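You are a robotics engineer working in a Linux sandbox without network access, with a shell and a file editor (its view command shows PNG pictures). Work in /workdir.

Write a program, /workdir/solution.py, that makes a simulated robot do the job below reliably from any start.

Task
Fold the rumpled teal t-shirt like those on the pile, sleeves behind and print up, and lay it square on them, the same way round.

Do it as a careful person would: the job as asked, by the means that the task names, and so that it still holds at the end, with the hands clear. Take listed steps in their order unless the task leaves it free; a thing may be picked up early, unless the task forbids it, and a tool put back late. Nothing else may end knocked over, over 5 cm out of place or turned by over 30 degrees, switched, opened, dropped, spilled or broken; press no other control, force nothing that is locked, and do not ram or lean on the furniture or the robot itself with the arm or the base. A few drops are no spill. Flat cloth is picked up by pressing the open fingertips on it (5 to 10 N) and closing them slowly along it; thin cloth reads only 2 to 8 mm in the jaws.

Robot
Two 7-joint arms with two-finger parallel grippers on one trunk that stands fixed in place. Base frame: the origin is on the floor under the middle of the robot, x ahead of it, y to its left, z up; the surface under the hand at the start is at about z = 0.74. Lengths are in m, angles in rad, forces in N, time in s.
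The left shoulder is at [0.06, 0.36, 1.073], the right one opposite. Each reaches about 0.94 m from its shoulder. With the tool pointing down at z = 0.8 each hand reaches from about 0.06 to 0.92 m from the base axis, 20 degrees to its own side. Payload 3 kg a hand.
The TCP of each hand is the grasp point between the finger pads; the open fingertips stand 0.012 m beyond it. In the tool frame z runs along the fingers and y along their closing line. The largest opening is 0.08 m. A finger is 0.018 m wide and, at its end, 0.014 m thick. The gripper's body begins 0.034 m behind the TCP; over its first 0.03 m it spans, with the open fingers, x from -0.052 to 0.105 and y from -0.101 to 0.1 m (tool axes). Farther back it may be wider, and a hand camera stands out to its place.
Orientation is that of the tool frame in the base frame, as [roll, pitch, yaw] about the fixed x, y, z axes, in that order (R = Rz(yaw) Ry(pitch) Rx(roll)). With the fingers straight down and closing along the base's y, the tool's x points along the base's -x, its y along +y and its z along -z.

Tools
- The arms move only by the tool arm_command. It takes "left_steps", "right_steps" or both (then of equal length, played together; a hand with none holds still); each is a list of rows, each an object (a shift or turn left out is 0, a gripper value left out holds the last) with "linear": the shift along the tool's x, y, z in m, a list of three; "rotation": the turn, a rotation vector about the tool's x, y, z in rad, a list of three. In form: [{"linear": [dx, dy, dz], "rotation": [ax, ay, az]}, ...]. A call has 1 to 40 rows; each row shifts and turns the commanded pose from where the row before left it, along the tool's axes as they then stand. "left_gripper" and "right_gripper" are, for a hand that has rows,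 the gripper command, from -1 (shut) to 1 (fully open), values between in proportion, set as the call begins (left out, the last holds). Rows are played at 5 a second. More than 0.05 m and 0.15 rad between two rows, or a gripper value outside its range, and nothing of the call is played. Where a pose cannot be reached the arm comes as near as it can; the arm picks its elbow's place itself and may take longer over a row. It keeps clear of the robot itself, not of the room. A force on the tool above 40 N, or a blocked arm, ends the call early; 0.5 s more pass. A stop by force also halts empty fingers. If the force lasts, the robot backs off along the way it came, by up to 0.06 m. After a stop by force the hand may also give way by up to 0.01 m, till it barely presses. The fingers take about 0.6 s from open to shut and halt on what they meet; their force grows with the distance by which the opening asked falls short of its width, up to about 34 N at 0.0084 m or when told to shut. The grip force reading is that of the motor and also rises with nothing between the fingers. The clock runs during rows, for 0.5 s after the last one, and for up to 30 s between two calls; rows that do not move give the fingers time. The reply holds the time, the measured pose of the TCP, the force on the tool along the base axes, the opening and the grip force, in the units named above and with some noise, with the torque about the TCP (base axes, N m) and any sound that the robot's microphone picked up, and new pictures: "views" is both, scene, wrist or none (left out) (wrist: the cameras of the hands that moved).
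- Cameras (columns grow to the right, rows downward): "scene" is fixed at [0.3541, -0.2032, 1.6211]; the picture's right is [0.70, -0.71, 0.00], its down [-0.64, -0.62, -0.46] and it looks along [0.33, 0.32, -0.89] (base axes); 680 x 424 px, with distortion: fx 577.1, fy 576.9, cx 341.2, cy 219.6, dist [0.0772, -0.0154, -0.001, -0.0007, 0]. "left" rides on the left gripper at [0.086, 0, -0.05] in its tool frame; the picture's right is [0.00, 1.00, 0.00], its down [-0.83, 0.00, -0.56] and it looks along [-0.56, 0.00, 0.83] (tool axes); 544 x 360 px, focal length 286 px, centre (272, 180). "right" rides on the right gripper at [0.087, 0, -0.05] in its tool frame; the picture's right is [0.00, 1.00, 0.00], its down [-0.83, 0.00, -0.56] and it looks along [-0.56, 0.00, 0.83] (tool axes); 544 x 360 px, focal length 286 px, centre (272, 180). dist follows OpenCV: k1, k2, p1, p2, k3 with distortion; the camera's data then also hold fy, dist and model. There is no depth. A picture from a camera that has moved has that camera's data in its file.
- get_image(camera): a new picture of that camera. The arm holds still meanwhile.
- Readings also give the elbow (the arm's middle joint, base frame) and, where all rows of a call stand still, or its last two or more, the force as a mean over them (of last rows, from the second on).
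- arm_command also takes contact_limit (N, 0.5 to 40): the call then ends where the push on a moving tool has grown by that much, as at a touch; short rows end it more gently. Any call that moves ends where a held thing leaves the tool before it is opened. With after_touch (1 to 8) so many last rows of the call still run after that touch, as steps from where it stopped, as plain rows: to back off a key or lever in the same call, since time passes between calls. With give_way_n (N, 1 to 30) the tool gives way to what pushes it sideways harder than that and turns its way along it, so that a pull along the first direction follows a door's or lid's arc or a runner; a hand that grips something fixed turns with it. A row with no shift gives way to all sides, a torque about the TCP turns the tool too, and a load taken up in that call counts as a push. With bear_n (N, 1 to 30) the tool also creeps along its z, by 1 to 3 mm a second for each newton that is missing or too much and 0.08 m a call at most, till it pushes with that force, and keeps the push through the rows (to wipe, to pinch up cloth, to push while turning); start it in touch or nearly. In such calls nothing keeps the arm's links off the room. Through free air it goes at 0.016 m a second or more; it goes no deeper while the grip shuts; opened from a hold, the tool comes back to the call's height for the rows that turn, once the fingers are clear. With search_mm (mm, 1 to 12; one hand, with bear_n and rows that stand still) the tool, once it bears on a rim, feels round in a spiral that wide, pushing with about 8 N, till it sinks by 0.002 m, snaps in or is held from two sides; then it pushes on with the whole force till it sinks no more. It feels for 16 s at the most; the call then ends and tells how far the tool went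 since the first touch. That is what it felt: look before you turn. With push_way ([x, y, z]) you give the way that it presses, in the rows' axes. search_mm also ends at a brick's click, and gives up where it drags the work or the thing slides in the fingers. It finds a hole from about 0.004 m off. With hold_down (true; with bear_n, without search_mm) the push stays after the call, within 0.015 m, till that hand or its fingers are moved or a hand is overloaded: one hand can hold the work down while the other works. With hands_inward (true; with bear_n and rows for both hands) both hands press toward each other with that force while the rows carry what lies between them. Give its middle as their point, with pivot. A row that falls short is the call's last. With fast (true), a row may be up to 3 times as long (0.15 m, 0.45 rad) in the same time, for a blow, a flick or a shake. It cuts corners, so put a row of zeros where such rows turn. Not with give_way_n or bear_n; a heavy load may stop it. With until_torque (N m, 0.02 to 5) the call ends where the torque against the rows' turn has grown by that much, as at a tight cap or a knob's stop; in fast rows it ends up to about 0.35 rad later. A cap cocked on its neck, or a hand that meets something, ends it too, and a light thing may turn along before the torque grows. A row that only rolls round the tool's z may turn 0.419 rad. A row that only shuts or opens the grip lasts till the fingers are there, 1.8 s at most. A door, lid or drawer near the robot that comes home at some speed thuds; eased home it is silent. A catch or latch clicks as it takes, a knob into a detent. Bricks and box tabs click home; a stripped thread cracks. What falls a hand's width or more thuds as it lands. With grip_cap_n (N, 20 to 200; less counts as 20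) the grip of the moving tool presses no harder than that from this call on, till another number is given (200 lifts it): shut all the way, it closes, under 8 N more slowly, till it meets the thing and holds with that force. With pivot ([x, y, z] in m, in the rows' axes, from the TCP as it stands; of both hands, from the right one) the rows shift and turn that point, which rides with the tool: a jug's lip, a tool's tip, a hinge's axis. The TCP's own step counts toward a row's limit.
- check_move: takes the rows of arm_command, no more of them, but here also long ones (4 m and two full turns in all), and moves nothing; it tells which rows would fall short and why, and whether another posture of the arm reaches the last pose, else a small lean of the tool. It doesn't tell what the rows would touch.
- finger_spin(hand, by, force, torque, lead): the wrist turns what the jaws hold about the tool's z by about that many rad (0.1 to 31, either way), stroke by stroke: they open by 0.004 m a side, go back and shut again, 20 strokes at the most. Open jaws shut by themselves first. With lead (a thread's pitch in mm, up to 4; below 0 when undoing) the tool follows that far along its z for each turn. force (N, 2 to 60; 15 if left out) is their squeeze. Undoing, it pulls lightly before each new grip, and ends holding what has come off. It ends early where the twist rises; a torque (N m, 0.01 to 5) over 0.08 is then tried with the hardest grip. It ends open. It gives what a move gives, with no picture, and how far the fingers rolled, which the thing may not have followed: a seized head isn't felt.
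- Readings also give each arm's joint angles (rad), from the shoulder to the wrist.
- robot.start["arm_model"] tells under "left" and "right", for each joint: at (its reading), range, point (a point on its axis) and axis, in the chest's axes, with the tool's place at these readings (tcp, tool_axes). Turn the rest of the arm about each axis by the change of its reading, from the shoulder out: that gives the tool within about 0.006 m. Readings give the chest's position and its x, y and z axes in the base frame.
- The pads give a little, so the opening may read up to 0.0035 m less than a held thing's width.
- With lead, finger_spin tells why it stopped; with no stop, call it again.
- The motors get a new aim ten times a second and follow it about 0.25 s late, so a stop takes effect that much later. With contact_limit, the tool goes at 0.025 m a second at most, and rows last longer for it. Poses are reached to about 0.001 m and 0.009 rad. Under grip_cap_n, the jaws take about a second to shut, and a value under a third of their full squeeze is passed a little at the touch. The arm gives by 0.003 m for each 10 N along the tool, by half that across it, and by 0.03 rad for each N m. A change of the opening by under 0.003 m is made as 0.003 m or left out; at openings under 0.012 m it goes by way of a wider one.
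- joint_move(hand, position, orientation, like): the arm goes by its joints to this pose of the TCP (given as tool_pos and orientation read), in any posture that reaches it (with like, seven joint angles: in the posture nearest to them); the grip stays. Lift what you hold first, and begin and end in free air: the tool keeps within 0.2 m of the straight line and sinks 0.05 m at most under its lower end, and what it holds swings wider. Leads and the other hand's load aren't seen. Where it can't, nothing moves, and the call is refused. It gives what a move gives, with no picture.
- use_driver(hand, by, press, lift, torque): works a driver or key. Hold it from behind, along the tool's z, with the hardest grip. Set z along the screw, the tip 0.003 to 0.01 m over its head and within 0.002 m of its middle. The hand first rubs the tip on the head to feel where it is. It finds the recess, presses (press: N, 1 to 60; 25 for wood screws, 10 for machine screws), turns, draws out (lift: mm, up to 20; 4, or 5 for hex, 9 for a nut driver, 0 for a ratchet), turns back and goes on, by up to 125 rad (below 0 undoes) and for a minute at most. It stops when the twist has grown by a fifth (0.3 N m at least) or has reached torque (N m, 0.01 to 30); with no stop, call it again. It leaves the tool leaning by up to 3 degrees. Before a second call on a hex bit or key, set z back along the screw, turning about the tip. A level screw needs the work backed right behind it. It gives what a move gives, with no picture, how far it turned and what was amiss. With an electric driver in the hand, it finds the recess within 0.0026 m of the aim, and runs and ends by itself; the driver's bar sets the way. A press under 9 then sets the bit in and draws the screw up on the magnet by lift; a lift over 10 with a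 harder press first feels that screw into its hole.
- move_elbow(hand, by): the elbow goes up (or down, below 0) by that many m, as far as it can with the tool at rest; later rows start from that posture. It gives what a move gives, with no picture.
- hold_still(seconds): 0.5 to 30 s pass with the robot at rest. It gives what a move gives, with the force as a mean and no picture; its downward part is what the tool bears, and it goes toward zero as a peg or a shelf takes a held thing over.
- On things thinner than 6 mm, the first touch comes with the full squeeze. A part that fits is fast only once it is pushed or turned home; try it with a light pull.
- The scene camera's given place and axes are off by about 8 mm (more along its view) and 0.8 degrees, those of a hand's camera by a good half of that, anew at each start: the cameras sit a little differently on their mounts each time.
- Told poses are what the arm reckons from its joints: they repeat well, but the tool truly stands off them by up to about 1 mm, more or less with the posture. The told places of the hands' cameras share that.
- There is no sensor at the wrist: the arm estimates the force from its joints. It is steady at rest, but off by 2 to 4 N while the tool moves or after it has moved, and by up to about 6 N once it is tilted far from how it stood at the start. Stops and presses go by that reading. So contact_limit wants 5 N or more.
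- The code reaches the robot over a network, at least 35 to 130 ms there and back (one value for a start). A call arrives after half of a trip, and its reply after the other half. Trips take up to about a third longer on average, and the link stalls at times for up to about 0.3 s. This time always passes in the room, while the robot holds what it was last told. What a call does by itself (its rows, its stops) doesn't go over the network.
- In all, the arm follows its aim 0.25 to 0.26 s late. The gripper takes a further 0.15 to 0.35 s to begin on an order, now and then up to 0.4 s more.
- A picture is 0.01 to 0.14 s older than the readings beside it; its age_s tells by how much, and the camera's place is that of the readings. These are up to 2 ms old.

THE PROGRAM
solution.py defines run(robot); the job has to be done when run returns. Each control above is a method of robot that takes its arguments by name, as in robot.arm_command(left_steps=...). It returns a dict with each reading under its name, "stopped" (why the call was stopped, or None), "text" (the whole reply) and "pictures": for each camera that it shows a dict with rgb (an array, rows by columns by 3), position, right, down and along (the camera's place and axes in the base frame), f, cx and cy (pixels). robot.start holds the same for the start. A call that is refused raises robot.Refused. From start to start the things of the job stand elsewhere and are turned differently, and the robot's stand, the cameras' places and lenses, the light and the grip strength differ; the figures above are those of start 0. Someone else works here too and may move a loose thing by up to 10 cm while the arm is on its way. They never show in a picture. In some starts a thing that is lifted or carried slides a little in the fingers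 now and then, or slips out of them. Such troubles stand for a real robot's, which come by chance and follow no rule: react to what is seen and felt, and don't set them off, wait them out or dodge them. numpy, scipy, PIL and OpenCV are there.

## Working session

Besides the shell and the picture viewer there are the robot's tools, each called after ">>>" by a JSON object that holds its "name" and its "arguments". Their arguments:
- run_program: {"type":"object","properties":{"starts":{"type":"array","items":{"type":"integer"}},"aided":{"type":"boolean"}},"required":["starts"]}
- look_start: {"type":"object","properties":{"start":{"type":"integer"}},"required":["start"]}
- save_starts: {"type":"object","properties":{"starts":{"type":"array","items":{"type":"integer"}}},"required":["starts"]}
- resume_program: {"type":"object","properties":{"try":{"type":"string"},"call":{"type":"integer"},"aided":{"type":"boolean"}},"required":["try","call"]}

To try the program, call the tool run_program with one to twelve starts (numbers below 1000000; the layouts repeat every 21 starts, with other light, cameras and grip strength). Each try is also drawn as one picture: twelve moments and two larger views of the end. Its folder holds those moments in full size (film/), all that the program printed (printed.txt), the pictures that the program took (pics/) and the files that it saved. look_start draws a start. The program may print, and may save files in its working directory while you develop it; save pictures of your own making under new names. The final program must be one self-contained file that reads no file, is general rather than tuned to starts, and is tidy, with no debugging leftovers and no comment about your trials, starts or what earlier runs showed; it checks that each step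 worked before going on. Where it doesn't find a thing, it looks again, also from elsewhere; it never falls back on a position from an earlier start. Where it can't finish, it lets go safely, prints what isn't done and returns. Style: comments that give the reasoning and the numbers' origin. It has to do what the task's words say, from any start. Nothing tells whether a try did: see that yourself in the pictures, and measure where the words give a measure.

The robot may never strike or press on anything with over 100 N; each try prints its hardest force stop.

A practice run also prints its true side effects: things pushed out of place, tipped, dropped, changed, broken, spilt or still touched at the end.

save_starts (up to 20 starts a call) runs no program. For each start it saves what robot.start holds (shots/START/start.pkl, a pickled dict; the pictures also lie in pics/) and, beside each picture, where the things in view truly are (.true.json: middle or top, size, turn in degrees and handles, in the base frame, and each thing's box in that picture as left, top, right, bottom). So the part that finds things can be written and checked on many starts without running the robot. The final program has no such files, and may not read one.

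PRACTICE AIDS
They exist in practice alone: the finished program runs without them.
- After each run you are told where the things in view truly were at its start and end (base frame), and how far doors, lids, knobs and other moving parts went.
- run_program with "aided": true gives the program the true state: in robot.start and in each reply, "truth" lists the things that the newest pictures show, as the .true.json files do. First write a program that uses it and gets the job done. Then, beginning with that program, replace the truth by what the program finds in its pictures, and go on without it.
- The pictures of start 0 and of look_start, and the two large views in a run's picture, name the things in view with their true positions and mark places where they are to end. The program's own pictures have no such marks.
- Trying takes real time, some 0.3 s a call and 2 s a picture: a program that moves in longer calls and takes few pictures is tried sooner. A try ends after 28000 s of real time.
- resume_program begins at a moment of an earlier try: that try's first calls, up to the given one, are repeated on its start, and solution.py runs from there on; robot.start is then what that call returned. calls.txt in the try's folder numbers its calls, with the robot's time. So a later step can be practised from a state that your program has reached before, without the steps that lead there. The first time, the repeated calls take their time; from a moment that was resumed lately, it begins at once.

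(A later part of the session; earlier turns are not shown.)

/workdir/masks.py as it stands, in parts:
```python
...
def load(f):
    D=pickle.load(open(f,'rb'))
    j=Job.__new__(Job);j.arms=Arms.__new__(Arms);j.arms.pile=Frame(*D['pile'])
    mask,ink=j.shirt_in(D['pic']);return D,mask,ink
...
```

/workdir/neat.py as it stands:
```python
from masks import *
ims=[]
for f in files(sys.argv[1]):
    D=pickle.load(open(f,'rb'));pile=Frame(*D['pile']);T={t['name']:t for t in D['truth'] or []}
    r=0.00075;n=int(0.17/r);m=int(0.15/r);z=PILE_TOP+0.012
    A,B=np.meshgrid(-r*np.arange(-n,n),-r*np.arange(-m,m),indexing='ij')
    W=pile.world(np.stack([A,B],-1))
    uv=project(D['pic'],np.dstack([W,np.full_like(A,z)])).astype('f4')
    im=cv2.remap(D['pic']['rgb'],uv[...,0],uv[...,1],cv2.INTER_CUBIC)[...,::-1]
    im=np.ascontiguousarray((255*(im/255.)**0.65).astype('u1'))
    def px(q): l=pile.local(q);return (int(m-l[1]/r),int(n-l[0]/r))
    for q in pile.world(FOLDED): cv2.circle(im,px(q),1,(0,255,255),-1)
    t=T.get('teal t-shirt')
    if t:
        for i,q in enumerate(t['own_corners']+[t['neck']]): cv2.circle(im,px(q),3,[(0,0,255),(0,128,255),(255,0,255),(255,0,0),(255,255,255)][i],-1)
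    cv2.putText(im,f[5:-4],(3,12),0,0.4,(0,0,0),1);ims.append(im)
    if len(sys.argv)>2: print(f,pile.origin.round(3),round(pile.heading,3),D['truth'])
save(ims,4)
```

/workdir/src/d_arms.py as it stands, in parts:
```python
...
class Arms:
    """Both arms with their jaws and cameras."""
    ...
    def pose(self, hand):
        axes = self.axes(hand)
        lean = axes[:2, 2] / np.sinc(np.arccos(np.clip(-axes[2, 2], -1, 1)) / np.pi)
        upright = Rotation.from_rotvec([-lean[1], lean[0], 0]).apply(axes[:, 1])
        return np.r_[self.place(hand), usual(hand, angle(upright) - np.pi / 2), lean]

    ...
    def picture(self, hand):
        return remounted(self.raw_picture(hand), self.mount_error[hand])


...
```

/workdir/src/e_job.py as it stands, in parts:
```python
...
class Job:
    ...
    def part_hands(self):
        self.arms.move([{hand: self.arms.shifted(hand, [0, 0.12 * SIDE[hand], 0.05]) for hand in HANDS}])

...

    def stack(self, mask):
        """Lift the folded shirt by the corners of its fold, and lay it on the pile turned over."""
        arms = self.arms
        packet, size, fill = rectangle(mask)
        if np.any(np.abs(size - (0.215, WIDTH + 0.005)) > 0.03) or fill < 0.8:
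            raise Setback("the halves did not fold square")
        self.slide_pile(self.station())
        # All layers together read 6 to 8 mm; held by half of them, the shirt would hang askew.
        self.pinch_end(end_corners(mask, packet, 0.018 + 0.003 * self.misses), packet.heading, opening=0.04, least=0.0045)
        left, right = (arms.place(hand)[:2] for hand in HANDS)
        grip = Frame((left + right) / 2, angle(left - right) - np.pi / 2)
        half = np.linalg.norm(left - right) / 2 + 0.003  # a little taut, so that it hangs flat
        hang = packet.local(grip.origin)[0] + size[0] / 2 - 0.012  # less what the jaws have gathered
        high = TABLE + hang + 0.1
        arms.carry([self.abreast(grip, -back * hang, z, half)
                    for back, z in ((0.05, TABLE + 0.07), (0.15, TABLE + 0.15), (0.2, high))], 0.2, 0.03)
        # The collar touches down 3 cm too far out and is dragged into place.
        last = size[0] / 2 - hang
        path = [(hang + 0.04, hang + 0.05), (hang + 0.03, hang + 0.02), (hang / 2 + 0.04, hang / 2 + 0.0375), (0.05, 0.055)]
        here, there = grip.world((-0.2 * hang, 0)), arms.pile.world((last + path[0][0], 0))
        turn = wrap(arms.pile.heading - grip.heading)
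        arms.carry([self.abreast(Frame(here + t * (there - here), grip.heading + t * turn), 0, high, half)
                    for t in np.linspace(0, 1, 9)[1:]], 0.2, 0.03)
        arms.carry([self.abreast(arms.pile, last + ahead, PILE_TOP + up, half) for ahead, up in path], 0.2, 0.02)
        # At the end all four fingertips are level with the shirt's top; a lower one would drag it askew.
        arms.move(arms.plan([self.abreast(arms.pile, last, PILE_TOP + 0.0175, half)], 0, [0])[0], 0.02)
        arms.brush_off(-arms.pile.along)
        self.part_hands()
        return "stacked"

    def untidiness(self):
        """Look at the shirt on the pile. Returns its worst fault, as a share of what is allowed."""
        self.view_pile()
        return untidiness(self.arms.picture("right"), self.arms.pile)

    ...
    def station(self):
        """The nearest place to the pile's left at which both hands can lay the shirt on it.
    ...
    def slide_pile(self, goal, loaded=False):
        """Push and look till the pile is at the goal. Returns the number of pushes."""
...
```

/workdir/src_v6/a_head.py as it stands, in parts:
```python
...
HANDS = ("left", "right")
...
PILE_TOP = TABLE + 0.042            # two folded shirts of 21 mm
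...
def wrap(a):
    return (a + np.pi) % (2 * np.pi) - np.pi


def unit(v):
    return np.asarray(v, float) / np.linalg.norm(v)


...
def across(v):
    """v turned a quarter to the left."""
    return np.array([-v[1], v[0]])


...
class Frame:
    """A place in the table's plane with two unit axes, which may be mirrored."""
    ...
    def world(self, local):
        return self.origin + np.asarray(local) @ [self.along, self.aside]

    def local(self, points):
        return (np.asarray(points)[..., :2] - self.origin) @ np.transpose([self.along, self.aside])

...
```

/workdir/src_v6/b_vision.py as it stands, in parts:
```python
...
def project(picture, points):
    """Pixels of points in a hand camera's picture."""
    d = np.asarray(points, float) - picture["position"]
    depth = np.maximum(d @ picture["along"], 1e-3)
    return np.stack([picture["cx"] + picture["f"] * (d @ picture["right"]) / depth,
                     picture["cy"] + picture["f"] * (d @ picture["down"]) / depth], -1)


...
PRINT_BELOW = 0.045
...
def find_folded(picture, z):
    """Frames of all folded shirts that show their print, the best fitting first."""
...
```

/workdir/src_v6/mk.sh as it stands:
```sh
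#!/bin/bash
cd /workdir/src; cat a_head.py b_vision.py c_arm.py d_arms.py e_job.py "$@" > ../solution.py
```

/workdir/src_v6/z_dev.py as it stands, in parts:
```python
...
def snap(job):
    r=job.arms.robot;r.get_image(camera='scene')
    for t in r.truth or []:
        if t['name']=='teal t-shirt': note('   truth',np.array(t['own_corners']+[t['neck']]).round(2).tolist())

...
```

View /workdir/m1.png

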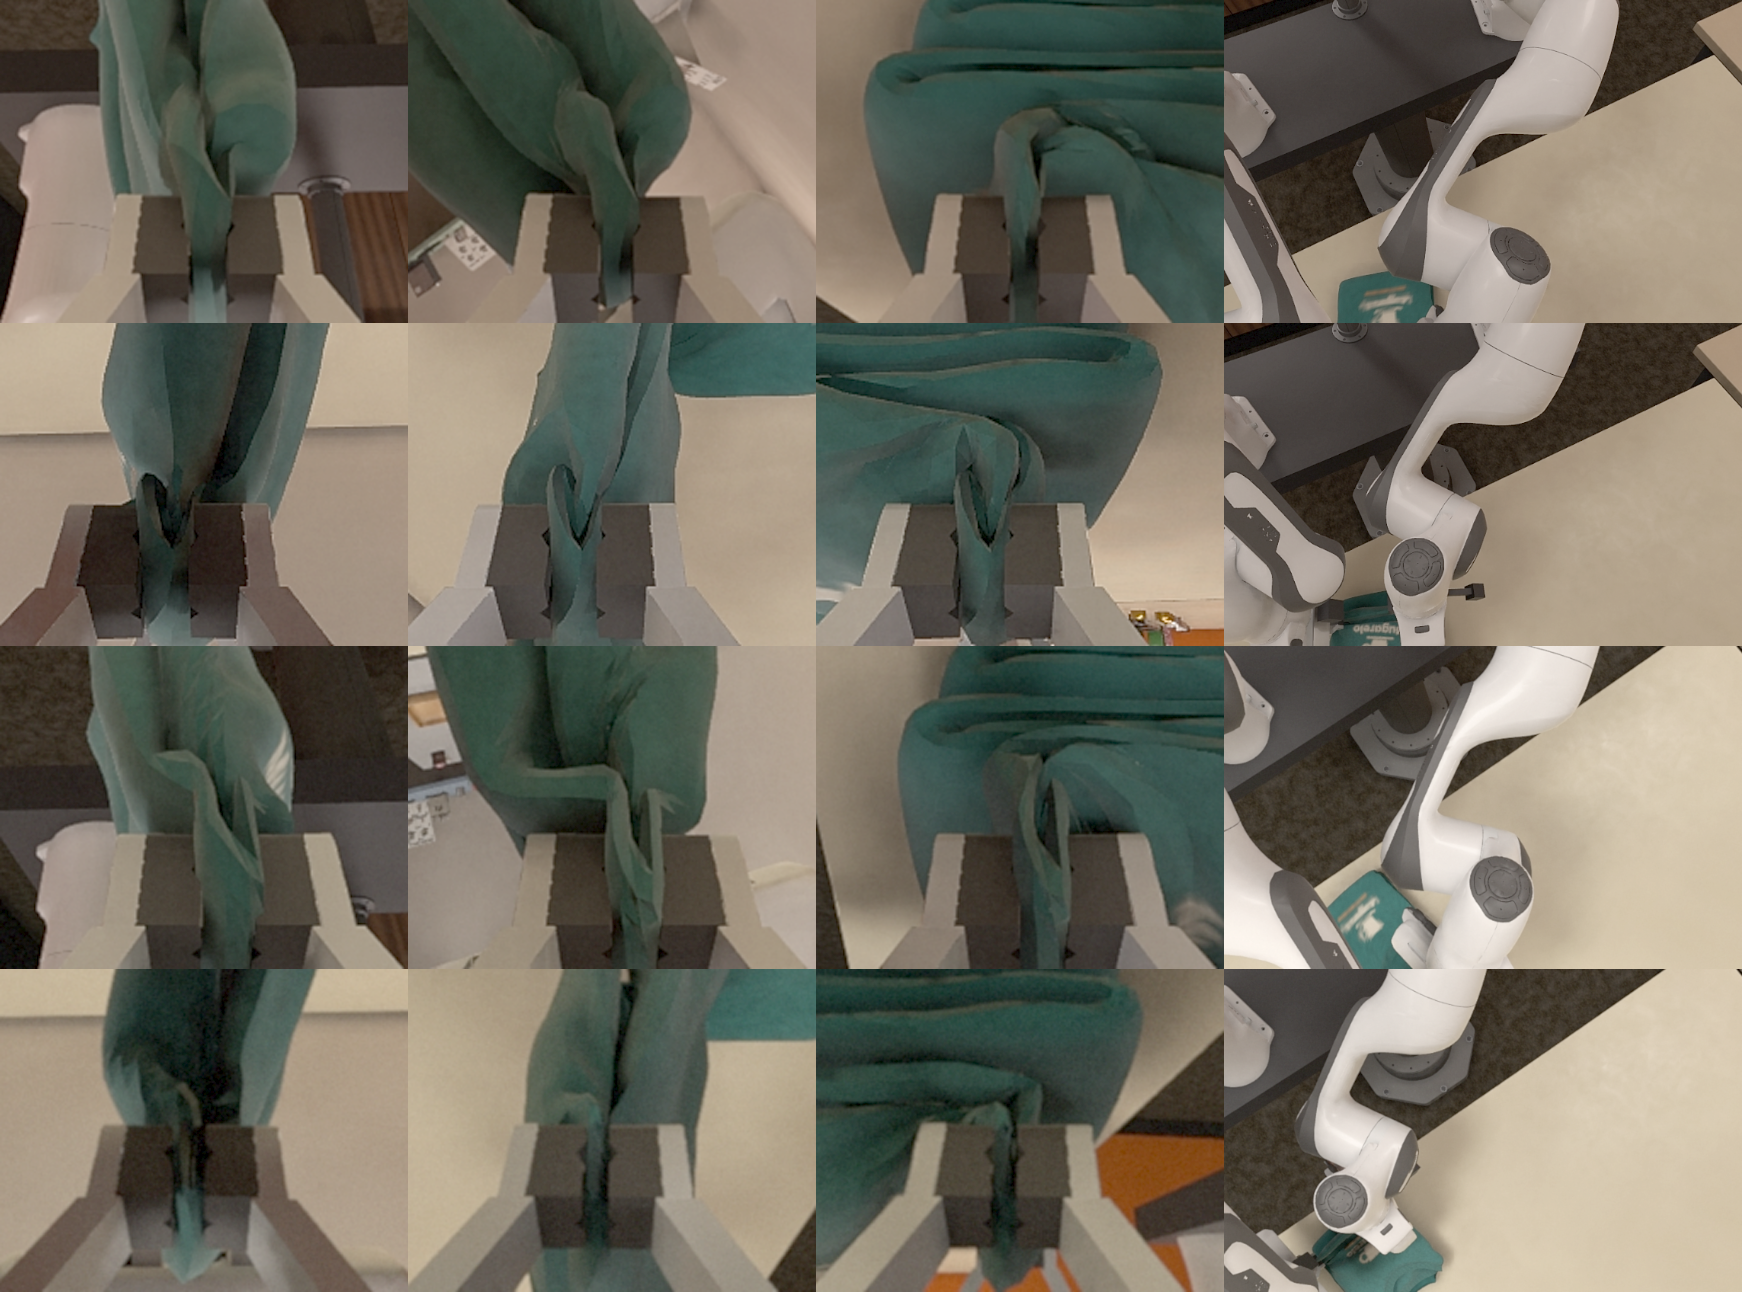

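```bash
cd /workdir; ls runs/024_start35/*.pkl | head -8; ls runs/021_start22/*.pkl | sed 's/.*\///' | tr '\n' ' '; cat masks.py; cat > pm.py <<'E'
from masks import *
import os
def close_up(picture, frame, z, reach):
    steps = np.arange(-reach, reach, 0.001)
    points = frame.world(np.stack(np.meshgrid(steps - PRINT_BELOW, steps, indexing="ij"), -1))
    pixels = project(picture, np.dstack([points, np.full(points.shape[:2], z)])).astype("f4")
    return cv2.GaussianBlur(cv2.remap(picture["rgb"][..., 0].astype("f4"), pixels[..., 0], pixels[..., 1], cv2.INTER_LINEAR),(0,0),1.5)
def find_print(picture,pile,pattern,z=PILE_TOP+0.012):
    fits=[]
    for turn in np.arange(-0.5,0.5,0.02):
        frame=Frame(pile.origin,pile.heading+turn)
        score=cv2.matchTemplate(close_up(picture,frame,z,0.11),pattern,cv2.TM_CCOEFF_NORMED)
        shift=0.001*(np.array(np.unravel_index(score.argmax(),score.shape))-np.array(score.shape)//2)
        fits.append((score.max(),Frame(frame.world(shift),frame.heading)))
    return max(fits,key=lambda f:f[0])
def leans(d):
    F=open(d+'/arms.pkl','rb');rec=[]
    while 1:
        try: rec.append(pickle.load(F))
        except EOFError: break
    W=[L for n,who,L in rec if who[0] in('stack','carry') and who[1]=='carry' and (who[0]=='stack' or d[5:8]>='025')]
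    A=Arms.__new__(Arms);o=[]
    for L in W[1:3]:
        A.reading=L;P={h:A.pose(h) for h in HANDS};al=-across(unit(P['left'][:2]-P['right'][:2]));o+=[(P['left'][4:]-P['right'][4:])@al,P['left'][4:]@across(al)]
    return np.round(o,2)
if __name__=='__main__':
  ims=[]
  for f in sum((files(a) for a in sys.argv[1:]),[]):
    d=os.path.dirname(f);D=pickle.load(open(f,'rb'));pile=Frame(*D['pile'])
    src=d if d[5:8]<'025' or glob.glob(d+'/*find_pile_r.pkl') and not glob.glob(d+'/*go_r.pkl') else 'runs/024_start'+d.split('start')[1]
    R=pickle.load(open(sorted(glob.glob(src+'/*find_pile_r.pkl'))[0],'rb'));p0=find_folded(R['pic'],PILE_TOP-0.005)[0]
    pattern=close_up(R['pic'],p0,PILE_TOP-0.005,0.055)
    s,fr=find_print(D['pic'],pile,pattern)
    T={t['name']:t for t in D['truth'] or []}.get('teal t-shirt')
    print(f[5:-4][:22],'match %.2f turn %5.1f'%(s,np.degrees(wrap(fr.heading-pile.heading))),'off',(1000*pile.local(fr.origin)).round(),'collar',(1000*pile.local(fr.world((0.097,0)))).round(),'true',T and (1000*pile.local(T['neck'])).round(),'u %.2f'%untidiness(D['pic'],pile),leans(d))
E
OMP_NUM_THREADS=1 python pm.py '021_*/*lies_neatly_r' '022_*/*lies_neatly_r' '024_*/*from_stacked_r' '02[56]_*/*go_r'
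```

```text
runs/024_start35/002_survey_l.pkl
runs/024_start35/003_survey_r.pkl
runs/024_start35/029_find_pile_r.pkl
runs/024_start35/032_heap_r.pkl
runs/024_start35/033_heap_l.pkl
runs/024_start35/038_find_pile_r.pkl
runs/024_start35/040_heap_r.pkl
runs/024_start35/041_heap_l.pkl
002_survey_l.pkl 003_survey_r.pkl 027_find_pile_r.pkl 030_heap_r.pkl 031_heap_l.pkl 038_pinch_lowest_r.pkl 048_pinch_lowest_l.pkl 061_shaken_r.pkl 062_shaken_l.pkl 069_pinch_lowest_r.pkl 078_pinch_lowest_r.pkl 092_shaken_r.pkl 093_shaken_l.pkl 110_turned_r.pkl 111_turned_l.pkl 126_tucked_r.pkl 127_tucked_l.pkl 135_strip_r.pkl 136_strip_l.pkl 151_packet_r.pkl 152_packet_l.pkl 168_lies_neatly_r.pkl 185_heap_r.pkl 186_heap_l.pkl 195_pinch_lowest_r.pkl 203_pinch_lowest_l.pkl 217_shaken_r.pkl 218_shaken_l.pkl 225_pinch_lowest_l.pkl 238_shaken_r.pkl 239_shaken_l.pkl 248_pinch_lowest_r.pkl arms.pkl import sys,glob,os,pickle
os.chdir('/workdir')
for f in 'a_head b_vision c_arm d_arms e_job'.split(): exec(open('src/%s.py'%f).read())
def load(f):
    D=pickle.load(open(f,'rb'))
    j=Job.__new__(Job);j.arms=Arms.__new__(Arms);j.arms.pile=Frame(*D['pile'])
    mask,ink=j.shirt_in(D['pic']);return D,mask,ink
def files(pat): return sorted(glob.glob('runs/'+pat+'.pkl'),key=lambda s:(s[5:8],int(s.split('start')[1].split('/')[0].split('_')[0]),s))
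def tile(D,mask,draw,txt,sc=0.8):
    c=MAP[mask];c=(c.min(0)+c.max(0))/2;r=CELL/sc;n=int(0.22/r);m=int(0.3/r)
    X,Y=np.meshgrid(c[0]-r*np.arange(-n,n),c[1]-r*np.arange(-m,m),indexing='ij')
    uv=project(D['pic'],np.stack([X,Y,np.full_like(X,0.744)],-1)).astype('f4')
    im=cv2.remap(D['pic']['rgb'],uv[...,0],uv[...,1],cv2.INTER_LINEAR)[...,::-1]
    im=np.ascontiguousarray((255*(im/255.)**0.65).astype('u1'))
    px=lambda q:(int(m+(c[1]-q[1])/r),int(n+(c[0]-q[0])/r))
    for P,col,rad in draw:
        for q in P: cv2.circle(im,px(q),rad,col,-1)
    for i,t in enumerate(txt): cv2.putText(im,t,(3,12+12*i),0,0.38,(0,0,0),1)
    return im
def save(ims,per=8,name='m.png'):
    while len(ims)%per: ims.append(np.zeros_like(ims[0]))
    cv2.imwrite(name,np.vstack([np.hstack(ims[i:i+per]) for i in range(0,len(ims),per)]))
021_start22/168_lies_n match 0.96 turn  -3.4 off [ 14. -22.] collar [111. -28.] true [106.   8.] u 0.80 [ 0.21 -0.56  0.05 -0.14]
021_start23/216_lies_n match 0.97 turn  -1.1 off [ 11. -18.] collar [108. -20.] true [105.   2.] u 0.75 [ 0.68 -0.31  0.27 -0.36]
021_start23/223_lies_n match 0.97 turn  -2.3 off [ 13. -11.] collar [110. -14.] true [107.   8.] u 0.78 [ 0.68 -0.31  0.27 -0.36]
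021_start25/332_lies_n match 0.96 turn   6.9 off [ -8. -21.] collar [89. -9.] true [86. 17.] u 0.83 [ 0.06 -0.28 -0.15 -0.3 ]
021_start25/345_lies_n match 0.96 turn   8.0 off [  5. -22.] collar [101.  -9.] true [98. 14.] u 1.03 [ 0.06 -0.28 -0.15 -0.3 ]
021_start27/138_lies_n match 0.96 turn   3.4 off [  9. -12.] collar [106.  -7.] true [99.  7.] u 1.08 [ 0.64 -0.63  0.15 -0.58]
021_start27/145_lies_n match 0.96 turn  -3.4 off [ 12. -16.] collar [109. -22.] true [105.  -8.] u 1.08 [ 0.64 -0.63  0.15 -0.58]
021_start28/293_lies_n match 0.97 turn  -5.7 off [ 9. -9.] collar [106. -19.] true [92. -7.] u 0.89 [ 1.05 -0.03  0.39 -0.23]
021_start28/305_lies_n match 0.96 turn   2.3 off [12.  7.] collar [109.  11.] true [95. 20.] u 0.90 [ 1.05 -0.03  0.39 -0.23]
021_start29/148_lies_n match 0.97 turn  -2.3 off [ 3. -9.] collar [100. -13.] true [102.  -4.] u 0.93 [-0.18 -0.29 -0.16 -0.29]
021_start37/308_lies_n match 0.95 turn   6.9 off [20.  1.] collar [116.  13.] true [113.  19.] u 1.19 [ 0.35 -0.38  0.14 -0.27]
022_start21/205_lies_n match 0.96 turn   1.1 off [15. 18.] collar [112.  20.] true [110.  23.] u 1.20 [ 0.81 -0.39  0.34 -0.5 ]
022_start21/222_lies_n match 0.96 turn   1.1 off [22. 17.] collar [119.  19.] true [117.  24.] u 1.21 [ 0.81 -0.39  0.34 -0.5 ]
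022_start24/159_lies_n match 0.96 turn   2.3 off [3. 4.] collar [100.   8.] true [100.  15.] u 0.84 [ 0.02 -0.3   0.01 -0.45]
022_start24/166_lies_n match 0.96 turn   0.0 off [7. 5.] collar [104.   5.] true [105.  13.] u 0.81 [ 0.02 -0.3   0.01 -0.45]
022_start26/146_lies_n match 0.96 turn -16.0 off [ 21. -37.] collar [114. -64.] true [113. -42.] u 2.13 [ 0.81 -0.4   0.32 -0.49]
022_start26/153_lies_n match 0.96 turn -14.9 off [ 18. -41.] collar [112. -66.] true [111. -47.] u 2.15 [ 0.81 -0.4   0.32 -0.49]
022_start30/130_lies_n match 0.95 turn   1.1 off [  8. -19.] collar [105. -17.] true [104.  -6.] u 0.86 [ 0.49 -0.46 -0.07 -0.45]
022_start30/137_lies_n match 0.95 turn   0.0 off [  5. -26.] collar [102. -26.] true [101. -17.] u 0.85 [ 0.49 -0.46 -0.07 -0.45]
022_start32/187_lies_n match 0.97 turn  -1.1 off [ 20. -14.] collar [117. -16.] true [121.  -6.] u 1.51 [ 1.04 -0.14  0.36 -0.28]
022_start33/158_lies_n match 0.96 turn   3.4 off [-0.  7.] collar [96. 13.] true [95. 20.] u 1.11 [ 0.37 -0.65  0.42 -0.53]
022_start37/176_lies_n match 0.95 turn   8.0 off [16.  8.] collar [112.  22.] true [104.  27.] u 1.13 [ 0.61 -0.48  0.2  -0.39]
022_start37/193_lies_n match 0.95 turn   4.6 off [14.  2.] collar [111.  10.] true [106.  14.] u 0.99 [ 0.61 -0.48  0.2  -0.39]
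024_start31/219_stacke match 0.97 turn  -3.4 off [ 1. 13.] collar [98.  7.] true [100.  12.] u 1.20 [ 0.31 -0.67  0.19 -0.41]
024_start35/208_stacke match 0.95 turn -18.3 off [  5. -25.] collar [ 97. -55.] true [112. -40.] u 0.88 [ 0.69 -0.58  0.45 -0.4 ]
024_start38/140_stacke match 0.97 turn   0.0 off [ 3. -3.] collar [100.  -3.] true [99.  5.] u 0.80 [ 0.14 -0.74  0.12 -0.59]
024_start38/147_stacke match 0.97 turn   2.3 off [ 7. 14.] collar [104.  18.] true [103.  25.] u 0.94 [ 0.14 -0.74  0.12 -0.59]
024_start39/213_stacke match 0.94 turn  -6.9 off [-8. -0.] collar [ 88. -12.] true [89.  4.] u 0.82 [ 0.27 -0.69  0.28 -0.7 ]
024_start39/220_stacke match 0.94 turn  -5.7 off [ 2. -0.] collar [ 99. -10.] true [98.  6.] u 0.71 [ 0.27 -0.69  0.28 -0.7 ]
024_start40/244_stacke match 0.96 turn   3.4 off [10. 12.] collar [107.  17.] true [112.  23.] u 0.70 [-0.09 -0.29 -0.13 -0.29]
024_start50/196_stacke match 0.96 turn   0.0 off [16. -5.] collar [113.  -5.] true [107.  22.] u 0.64 [-0.05 -0.29 -0.06 -0.3 ]
024_start50/208_stacke match 0.96 turn  -1.1 off [16. -2.] collar [113.  -4.] true [109.  24.] u 0.64 [-0.05 -0.29 -0.06 -0.3 ]
024_start55/169_stacke match 0.95 turn  10.3 off [-7. 29.] collar [88. 47.] true [88. 58.] u 1.37 [-0.41 -0.   -0.26 -0.16]
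024_start57/195_stacke match 0.92 turn -12.6 off [ 3. -7.] collar [ 97. -28.] true [101.  -8.] u 1.23 [ 1.02 -0.2   0.34 -0.29]
025_start35/027_go_r match 0.96 turn -11.5 off [ 10. -12.] collar [105. -31.] true [110. -26.] u 0.93 [ 0.68 -0.58  0.46 -0.39]
026_start39/027_go_r match 0.97 turn  -1.1 off [ 6. 17.] collar [103.  15.] true [96. 31.] u 0.72 [ 0.26 -0.7   0.28 -0.7 ]
```

```bash
cd /workdir; for v in src_v4 src_v5 src_v6; do echo "== $v"; ls -la --time-style=full-iso $v/e_job.py | cut -c30-; awk '/def stack/,/return "stacked"/' $v/e_job.py | grep -v '^ *#' | tail -n +7; done; ls -d runs/02[1-4]*start{22,21,31,20} 2>/dev/null | xargs -n1 ls -ld --time-style=full-iso | cut -c30-
```

```text
== src_v4
0 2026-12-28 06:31:58.828319967 +0000 src_v4/e_job.py
            raise Setback("the halves did not fold square")
        self.slide_pile(self.station())
        self.pinch_end(end_corners(mask, packet, 0.018 + 0.004 * self.misses), packet.heading, 0.04)
        left, right = (arms.place(hand)[:2] for hand in HANDS)
        grip, half = Frame((left + right) / 2, angle(left - right) - np.pi / 2), np.linalg.norm(left - right) / 2
        hang = packet.local(grip.origin)[0] + size[0] / 2 - 0.012  # less what the jaws have gathered
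        high = TABLE + hang + 0.1
        arms.carry([self.abreast(grip, -back * hang, z, half)
                    for back, z in ((0.05, TABLE + 0.07), (0.25, TABLE + 0.15), (0.7, high))], 0.2, 0.03)
        self.peek()
        last = size[0] / 2 - hang
        path = [(hang + 0.04, hang + 0.05), (hang + 0.03, hang + 0.02), (hang / 2 + 0.04, hang / 2 + 0.0375), (0.05, 0.055), (0, 0.03)]
        here, there = grip.world((-0.7 * hang, 0)), arms.pile.world((last + path[0][0], 0))
        turn = wrap(arms.pile.heading - grip.heading)
        arms.carry([self.abreast(Frame(here + t * (there - here), grip.heading + t * turn), 0, high, half)
                    for t in np.linspace(0, 1, 9)[1:]], 0.2, 0.03)
        self.peek()
        arms.carry([self.abreast(arms.pile, last + ahead, PILE_TOP + up, half) for ahead, up in path], 0.2, 0.02)
        arms.brush_off(-arms.pile.along)
        self.part_hands()
        return "stacked"
== src_v5
4 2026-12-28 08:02:47.487561868 +0000 src_v5/e_job.py
            raise Setback("the halves did not fold square")
        self.slide_pile(self.station())
        self.pinch_end(end_corners(mask, packet, 0.018 + 0.004 * self.misses), packet.heading, 0.04)
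        left, right = (arms.place(hand)[:2] for hand in HANDS)
        grip, half = Frame((left + right) / 2, angle(left - right) - np.pi / 2), np.linalg.norm(left - right) / 2
        hang = packet.local(grip.origin)[0] + size[0] / 2 - 0.012  # less what the jaws have gathered
        high = TABLE + hang + 0.1
        arms.carry([self.abreast(grip, -back * hang, z, half)
                    for back, z in ((0.05, TABLE + 0.07), (0.25, TABLE + 0.15), (0.7, high))], 0.2, 0.03)
        self.peek()
        last = size[0] / 2 - hang
        path = [(hang + 0.04, hang + 0.05), (hang + 0.03, hang + 0.02), (hang / 2 + 0.04, hang / 2 + 0.0375), (0.05, 0.055), (0, 0.03)]
        here, there = grip.world((-0.7 * hang, 0)), arms.pile.world((last + path[0][0], 0))
        turn = wrap(arms.pile.heading - grip.heading)
        arms.carry([self.abreast(Frame(here + t * (there - here), grip.heading + t * turn), 0, high, half)
                    for t in np.linspace(0, 1, 9)[1:]], 0.2, 0.03)
        self.peek()
        arms.carry([self.abreast(arms.pile, last + ahead, PILE_TOP + up, half) for ahead, up in path], 0.2, 0.02)
        arms.brush_off(-arms.pile.along)
        self.part_hands()
        return "stacked"
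== src_v6
7 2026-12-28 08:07:57.798456486 +0000 src_v6/e_job.py
        self.slide_pile(self.station())
        self.pinch_end(end_corners(mask, packet, 0.018 + 0.003 * self.misses), packet.heading, opening=0.04, least=0.0045)
        left, right = (arms.place(hand)[:2] for hand in HANDS)
        grip = Frame((left + right) / 2, angle(left - right) - np.pi / 2)
        half = np.linalg.norm(left - right) / 2 + 0.003  # a little taut, so that it hangs flat
        hang = packet.local(grip.origin)[0] + size[0] / 2 - 0.012  # less what the jaws have gathered
        high = TABLE + hang + 0.1
        arms.carry([self.abreast(grip, -back * hang, z, half)
                    for back, z in ((0.05, TABLE + 0.07), (0.15, TABLE + 0.15), (0.2, high))], 0.2, 0.03)
        last = size[0] / 2 - hang
        path = [(hang + 0.04, hang + 0.05), (hang + 0.03, hang + 0.02), (hang / 2 + 0.04, hang / 2 + 0.0375), (0.05, 0.055), (0, 0.03)]
        here, there = grip.world((-0.2 * hang, 0)), arms.pile.world((last + path[0][0], 0))
        turn = wrap(arms.pile.heading - grip.heading)
        arms.carry([self.abreast(Frame(here + t * (there - here), grip.heading + t * turn), 0, high, half)
                    for t in np.linspace(0, 1, 9)[1:]], 0.2, 0.03)
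        arms.carry([self.abreast(arms.pile, last + ahead, PILE_TOP + up, half) for ahead, up in path], 0.2, 0.02)
        arms.brush_off(-arms.pile.along)
        self.part_hands()
        return "stacked"
 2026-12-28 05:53:55.413766677 +0000 runs/021_start21
 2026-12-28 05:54:53.165764084 +0000 runs/021_start22
 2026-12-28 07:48:36.921457637 +0000 runs/022_start20
 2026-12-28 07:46:32.753463213 +0000 runs/022_start21
 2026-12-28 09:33:33.925174845 +0000 runs/024_start31
```

```bash
cd /workdir; python neat.py '02[12]_*/*lies_neatly_r'; python - <<'E'
import cv2,numpy as np
im=cv2.imread('/workdir/m.png');h=452;w=400
T=[im[r*h:(r+1)*h,c*w:(c+1)*w] for r in range(im.shape[0]//h) for c in range(4)]
T=[cv2.resize(t,None,fx=0.75,fy=0.75,interpolation=cv2.INTER_AREA) for t in T]
while len(T)%6: T.append(T[0]*0)
cv2.imwrite('/workdir/m.png',np.vstack([np.hstack(T[i:i+6]) for i in range(0,len(T),6)]))
E
```

```text
(no output)
```

View /workdir/m.png

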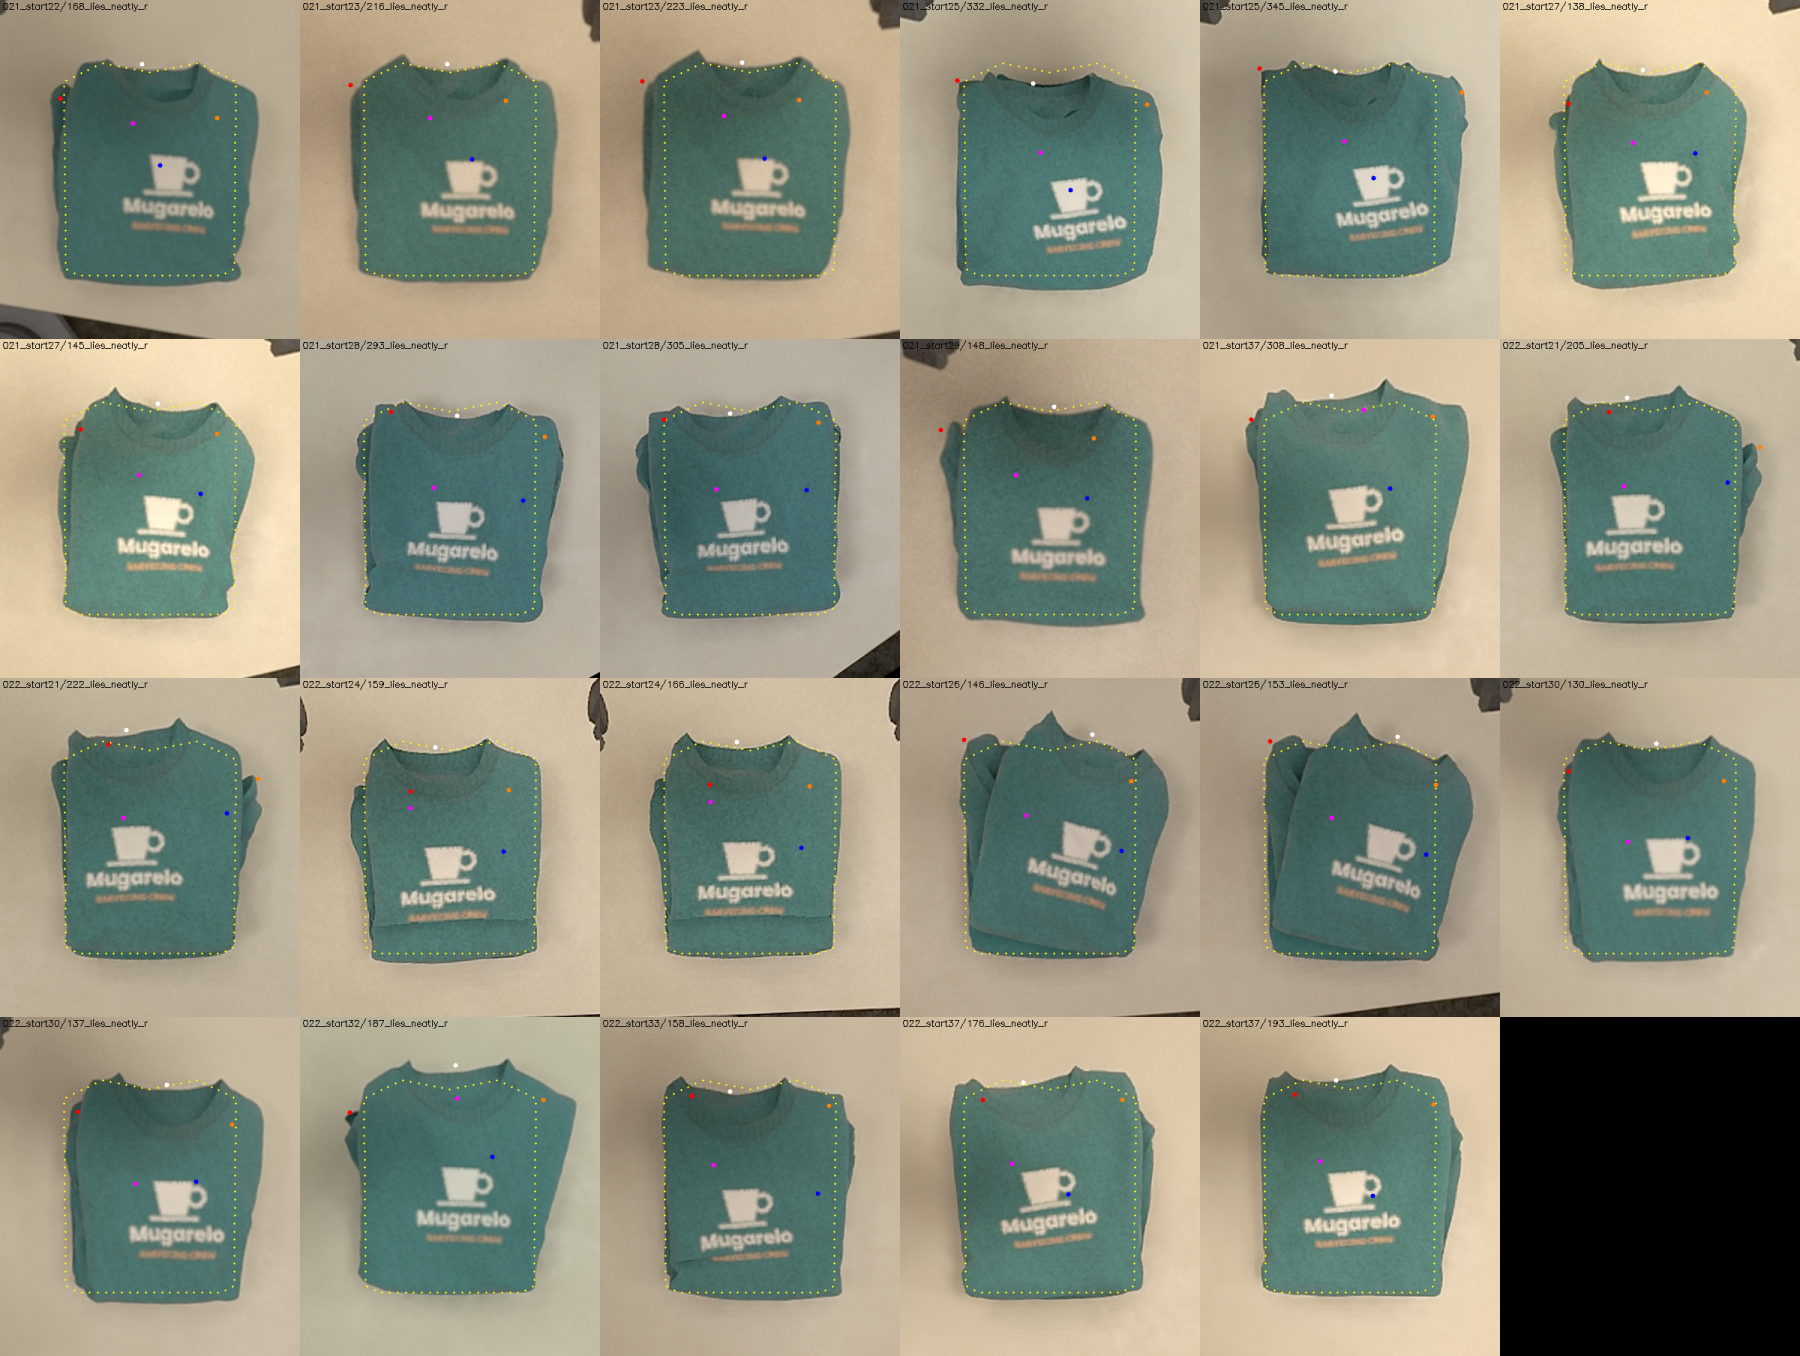

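```bash
cd /workdir; cat > variant.py <<'E'
def go(job,mask,A):
    import inspect
    src=open('/workdir/src/e_job.py').read();a=src.index('    def stack(');b=src.index('    def untidiness(')
    import textwrap;t=textwrap.dedent(src[a:b])
    for old,new in eval(open('/workdir/subs.txt').read()):
        assert old in t,old
        t=t.replace(old,new)
    G=dict(globals());exec(t,G)
    G['stack'](job,mask);job.untidiness();snap(job)
go(job,mask,A)
E
cat > subs.txt <<'E'
[("/ 2 + 0.003","/ 2 - 0.002")]
E
cd src; ./mk.sh z_dev.py x9.py; cd ..; grep -h '^near\|^rect\|^span' runs/024_start{31,35,38,39,40,50,55,57}/log.txt | grep -v span | cut -c1-120; python - <<'E'
import pickle,numpy as np
np.set_printoptions(precision=1,suppress=True)
F=open('/workdir/runs/025_start35/arms.pkl','rb')
while 1:
    try: n,w,L=pickle.load(F)
    except EOFError: break
    print(n,w,np.array(L['left_wrist_force']),np.array(L['right_wrist_force']),round(np.linalg.norm(np.subtract(L['left_tool_pos'],L['right_tool_pos'])),4))
E
```

```text
near False 0.0144 [0.101 0.161] -0.0528
near False 0.0072 [0.094 0.181] -0.1328
near True 0.0016 [0.084 0.228] -0.0521
rect [0.439 0.176] 0.8783
rect [0.212 0.181] 0.8872
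near True 0.0053 [0.093 0.219] -0.1077
rect [0.43  0.167] 0.9148
rect [0.208 0.172] 0.9173
near True 0.0039 [0.088 0.228] -0.1629
rect [0.442 0.181] 0.8946
rect [0.21  0.192] 0.8599
near True 0.0049 [0.086 0.234] -0.0166
rect [0.437 0.174] 0.8903
rect [0.208 0.18 ] 0.8706
near True 0.0055 [0.088 0.226] -0.0779
rect [0.436 0.172] 0.9105
rect [0.21  0.174] 0.9087
near False 0.0053 [0.076 0.176] -0.1118
near True 0.0058 [0.078 0.216] -0.0618
rect [0.432 0.169] 0.8995
rect [0.206 0.175] 0.9025
near True 0.0041 [0.086 0.235] -0.0334
rect [0.438 0.173] 0.9114
rect [0.212 0.174] 0.9352
near True 0.0023 [0.075 0.22 ] 0.0223
rect [0.429 0.163] 0.9156
rect [0.213 0.173] 0.8997
1 ['pinch_end', 'pinch'] [-0.4  0.  13.6] [ 0.2 -0.2  7.2] 0.1409
2 ['pinch', 'set_jaws'] [ 0.5 -0.1  4.4] [ 0.3 -0.3  3.7] 0.1417
3 ['pinch', 'set_jaws'] [ 0.  -0.1  6.1] [ 0.4 -0.2  3.5] 0.1418
4 ['pinch', 'set_jaws'] [1.6 0.  5.1] [ 0.5 -0.3  3.4] 0.1418
5 ['pinch', 'set_jaws'] [ 0.8 -0.1  5.9] [ 0.5 -0.4  3.4] 0.1416
6 ['carry', 'carry'] [-0.9 -1.3 -0.2] [ 1.9 -0.2 -0.4] 0.1479
10 ['carry', 'carry'] [-1.1 -0.7 -0.3] [-0.8  1.   1.5] 0.1467
14 ['carry', 'carry'] [-0.2 -0.1 -0.1] [-0.1  1.9  1.8] 0.1485
15 ['go', 'stack'] [ 1.  -1.9  2.3] [1.  2.  0.2] 0.1507
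19 ['brush_off', 'set_jaws'] [0.3 0.5 0.5] [ 0.  -0.2  0.3] 0.1521
22 ['stack', 'brush_off'] [1.2 0.9 0.4] [ 0.  -0.3 -0.1] 0.1516
25 ['stack', 'part_hands'] [ 1.5 -0.1 -1. ] [ 1.  -0.8 -0.4] 0.3865
26 ['untidiness', 'view_pile'] [ 0.9  1.  -0.5] [ 0.1 -3.3 -0.1] 0.7997
```

>>> {"name": "resume_program", "arguments": {"try": "024_start35", "call": 195, "aided": true}}

```text
start 35: the program ran to its end; ended at 504 s after 15 calls; force stops 0; side effects: none; picture: runs/027_start35/film.png
truly, at the start (base frame, m): teal t-shirt middle [0.64, 0.071, 0.768], its own corners (two of the hem, then the upper outer ends) [[0.575, 0.062, 0.742], [0.636, -0.006, 0.742], [0.676, -0.019, 0.741], [0.567, 0.129, 0.741]], the middle of its top edge [0.74, 0.092, 0.742], 21% lying open; folded teal t-shirt middle [0.618, -0.218, 0.771], turned -112.0 degrees; folded teal t-shirt middle [0.627, -0.213, 0.75], turned -115.0 degrees
truly, at the end (base frame, m): teal t-shirt middle [0.601, -0.216, 0.795], its own corners (two of the hem, then the upper outer ends) [[0.716, -0.214, 0.788], [0.664, -0.282, 0.793], [0.653, -0.213, 0.8], [0.608, -0.251, 0.79]], the middle of its top edge [0.71, -0.272, 0.781], 28% lying open; folded teal t-shirt middle [0.61, -0.214, 0.771], turned -108.0 degrees; folded teal t-shirt middle [0.62, -0.217, 0.75], turned -111.0 degrees
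```

```bash
cd /workdir; cut -c1-150 runs/027_start35/log.txt; OMP_NUM_THREADS=1 python pm.py '02[5-9]_*/*go_r'; python neat.py '02[5-9]_*/*go_r'
```

```text
rect [0.208 0.172] 0.9173
1 t=468.7 pinch_end/pinch L [0.564 0.153 0.76 ] w39.9 g0 fz14 R [0.423 0.158 0.758] w39.9 g0 fz7  r12
2 t=470.7 pinch/set_jaws L [0.565 0.154 0.761] w15.3 g8 fz13 R [0.422 0.159 0.758] w12.9 g5 fz7  r18
3 t=476.5 pinch/set_jaws L [0.565 0.153 0.761] w7.8 g24 fz13 R [0.423 0.159 0.758] w8.7 g14 fz8  r60
4 t=478.8 pinch/set_jaws R [0.423 0.158 0.758] w12.0 g2 fz6  r25
5 t=480.7 pinch/set_jaws R [0.423 0.158 0.758] w8.1 g18 fz7  r20
   pose [-3.142 -0.289  0.004] [-0.002  0.305  0.005]
6 t=483.7 stack/carry L [0.566 0.189 1.014] w7.2 g23 fz-0 R [0.427 0.194 1.015] w7.8 g17 fz0  r29
7 t=489.8 stack/carry L [ 0.771 -0.201  1.016] w6.6 g21 fz-1 R [ 0.728 -0.329  1.015] w7.5 g16 fz1  r41
8 t=493.9 stack/carry L [ 0.616 -0.146  0.838] w6.3 g21 fz0 R [ 0.57  -0.277  0.838] w7.5 g16 fz2  r29
9 t=495.6 go/stack L [ 0.569 -0.13   0.815] w6.3 g20 fz2 R [ 0.522 -0.262  0.814] w7.5 g15 fz0  r19
10 t=497.3 brush_off/set_jaws L [ 0.57  -0.129  0.812] w54.6 g0 fz1 R [ 0.522 -0.262  0.814] w54.6 g0 fz1  r16
11 t=499.4 stack/brush_off L [ 0.523 -0.112  0.882] w54.6 g0 fz1 R [ 0.475 -0.245  0.884] w54.6 g0 fz1  r14
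12 t=500.8 stack/part_hands L [0.522 0.008 0.932] w54.6 g0 fz0 R [ 0.475 -0.365  0.934] w54.6 g0 fz1  r2
13 t=503.9 untidiness/view_pile L [0.421 0.561 1.061] w79.8 g0 fz1 R [ 0.609 -0.218  1.073] w79.5 g0 fz0  r4
neat 0.8616
   truth [[0.72, -0.21, 0.79], [0.66, -0.28, 0.79], [0.65, -0.21, 0.8], [0.61, -0.25, 0.79], [0.71, -0.27, 0.78]]
025_start35/027_go_r match 0.96 turn -11.5 off [ 10. -12.] collar [105. -31.] true [110. -26.] u 0.93 [ 0.68 -0.58  0.46 -0.39]
026_start39/027_go_r match 0.97 turn  -1.1 off [ 6. 17.] collar [103.  15.] true [96. 31.] u 0.72 [ 0.26 -0.7   0.28 -0.7 ]
027_start35/014_go_r match 0.97 turn -11.5 off [ 8. -7.] collar [103. -26.] true [109. -19.] u 0.86 [ 0.68 -0.59  0.46 -0.4 ]
```

View /workdir/m.png

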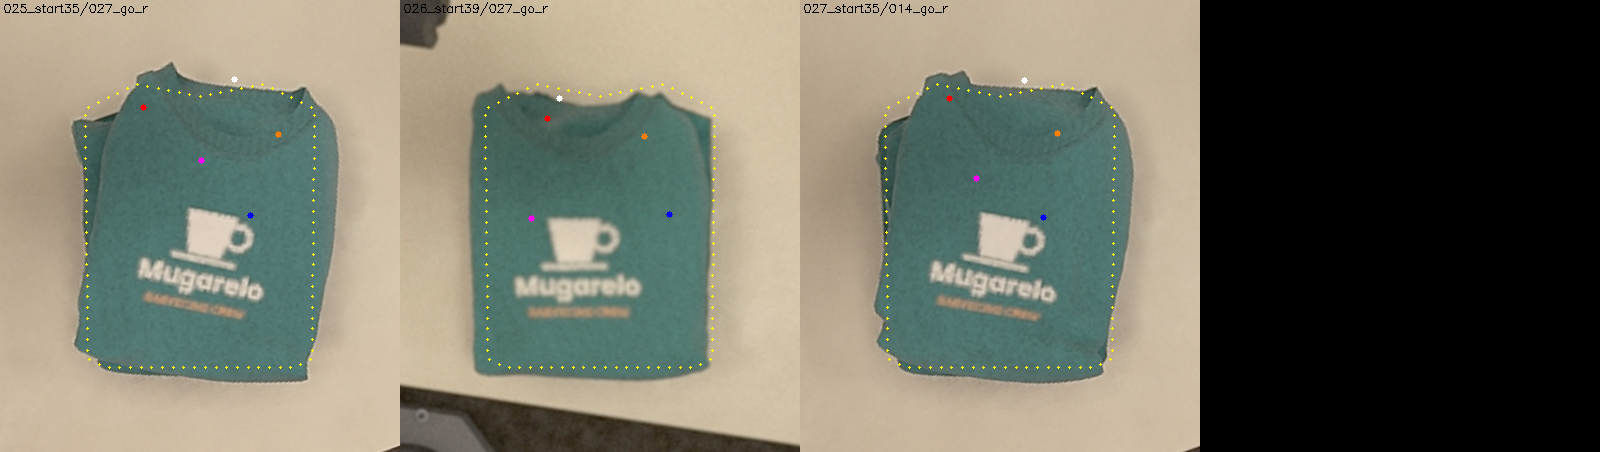

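```bash
cd /workdir; cat > subs.txt <<'E'
[("/ 2 + 0.003","/ 2"),("self.slide_pile(self.station())","self.part_hands();del self.pinch_end;Job.slide_pile(self,Frame(arms.pile.origin+[0,0.1],arms.pile.heading))")]
E
python - <<'E'
import cv2,numpy as np
rows=[]
for d in ('025_start35','026_start39'):
    rows.append(np.hstack([cv2.imread('runs/%s/pk_%s_%s.png'%(d,n,c))[:,60:484] for n in ('c1','c2') for c in ('left','right')]))
im=np.vstack(rows);cv2.imwrite('m1.png',(255*(im/255.)**0.6).astype('u1'))
E
```

```text
(no output)
```

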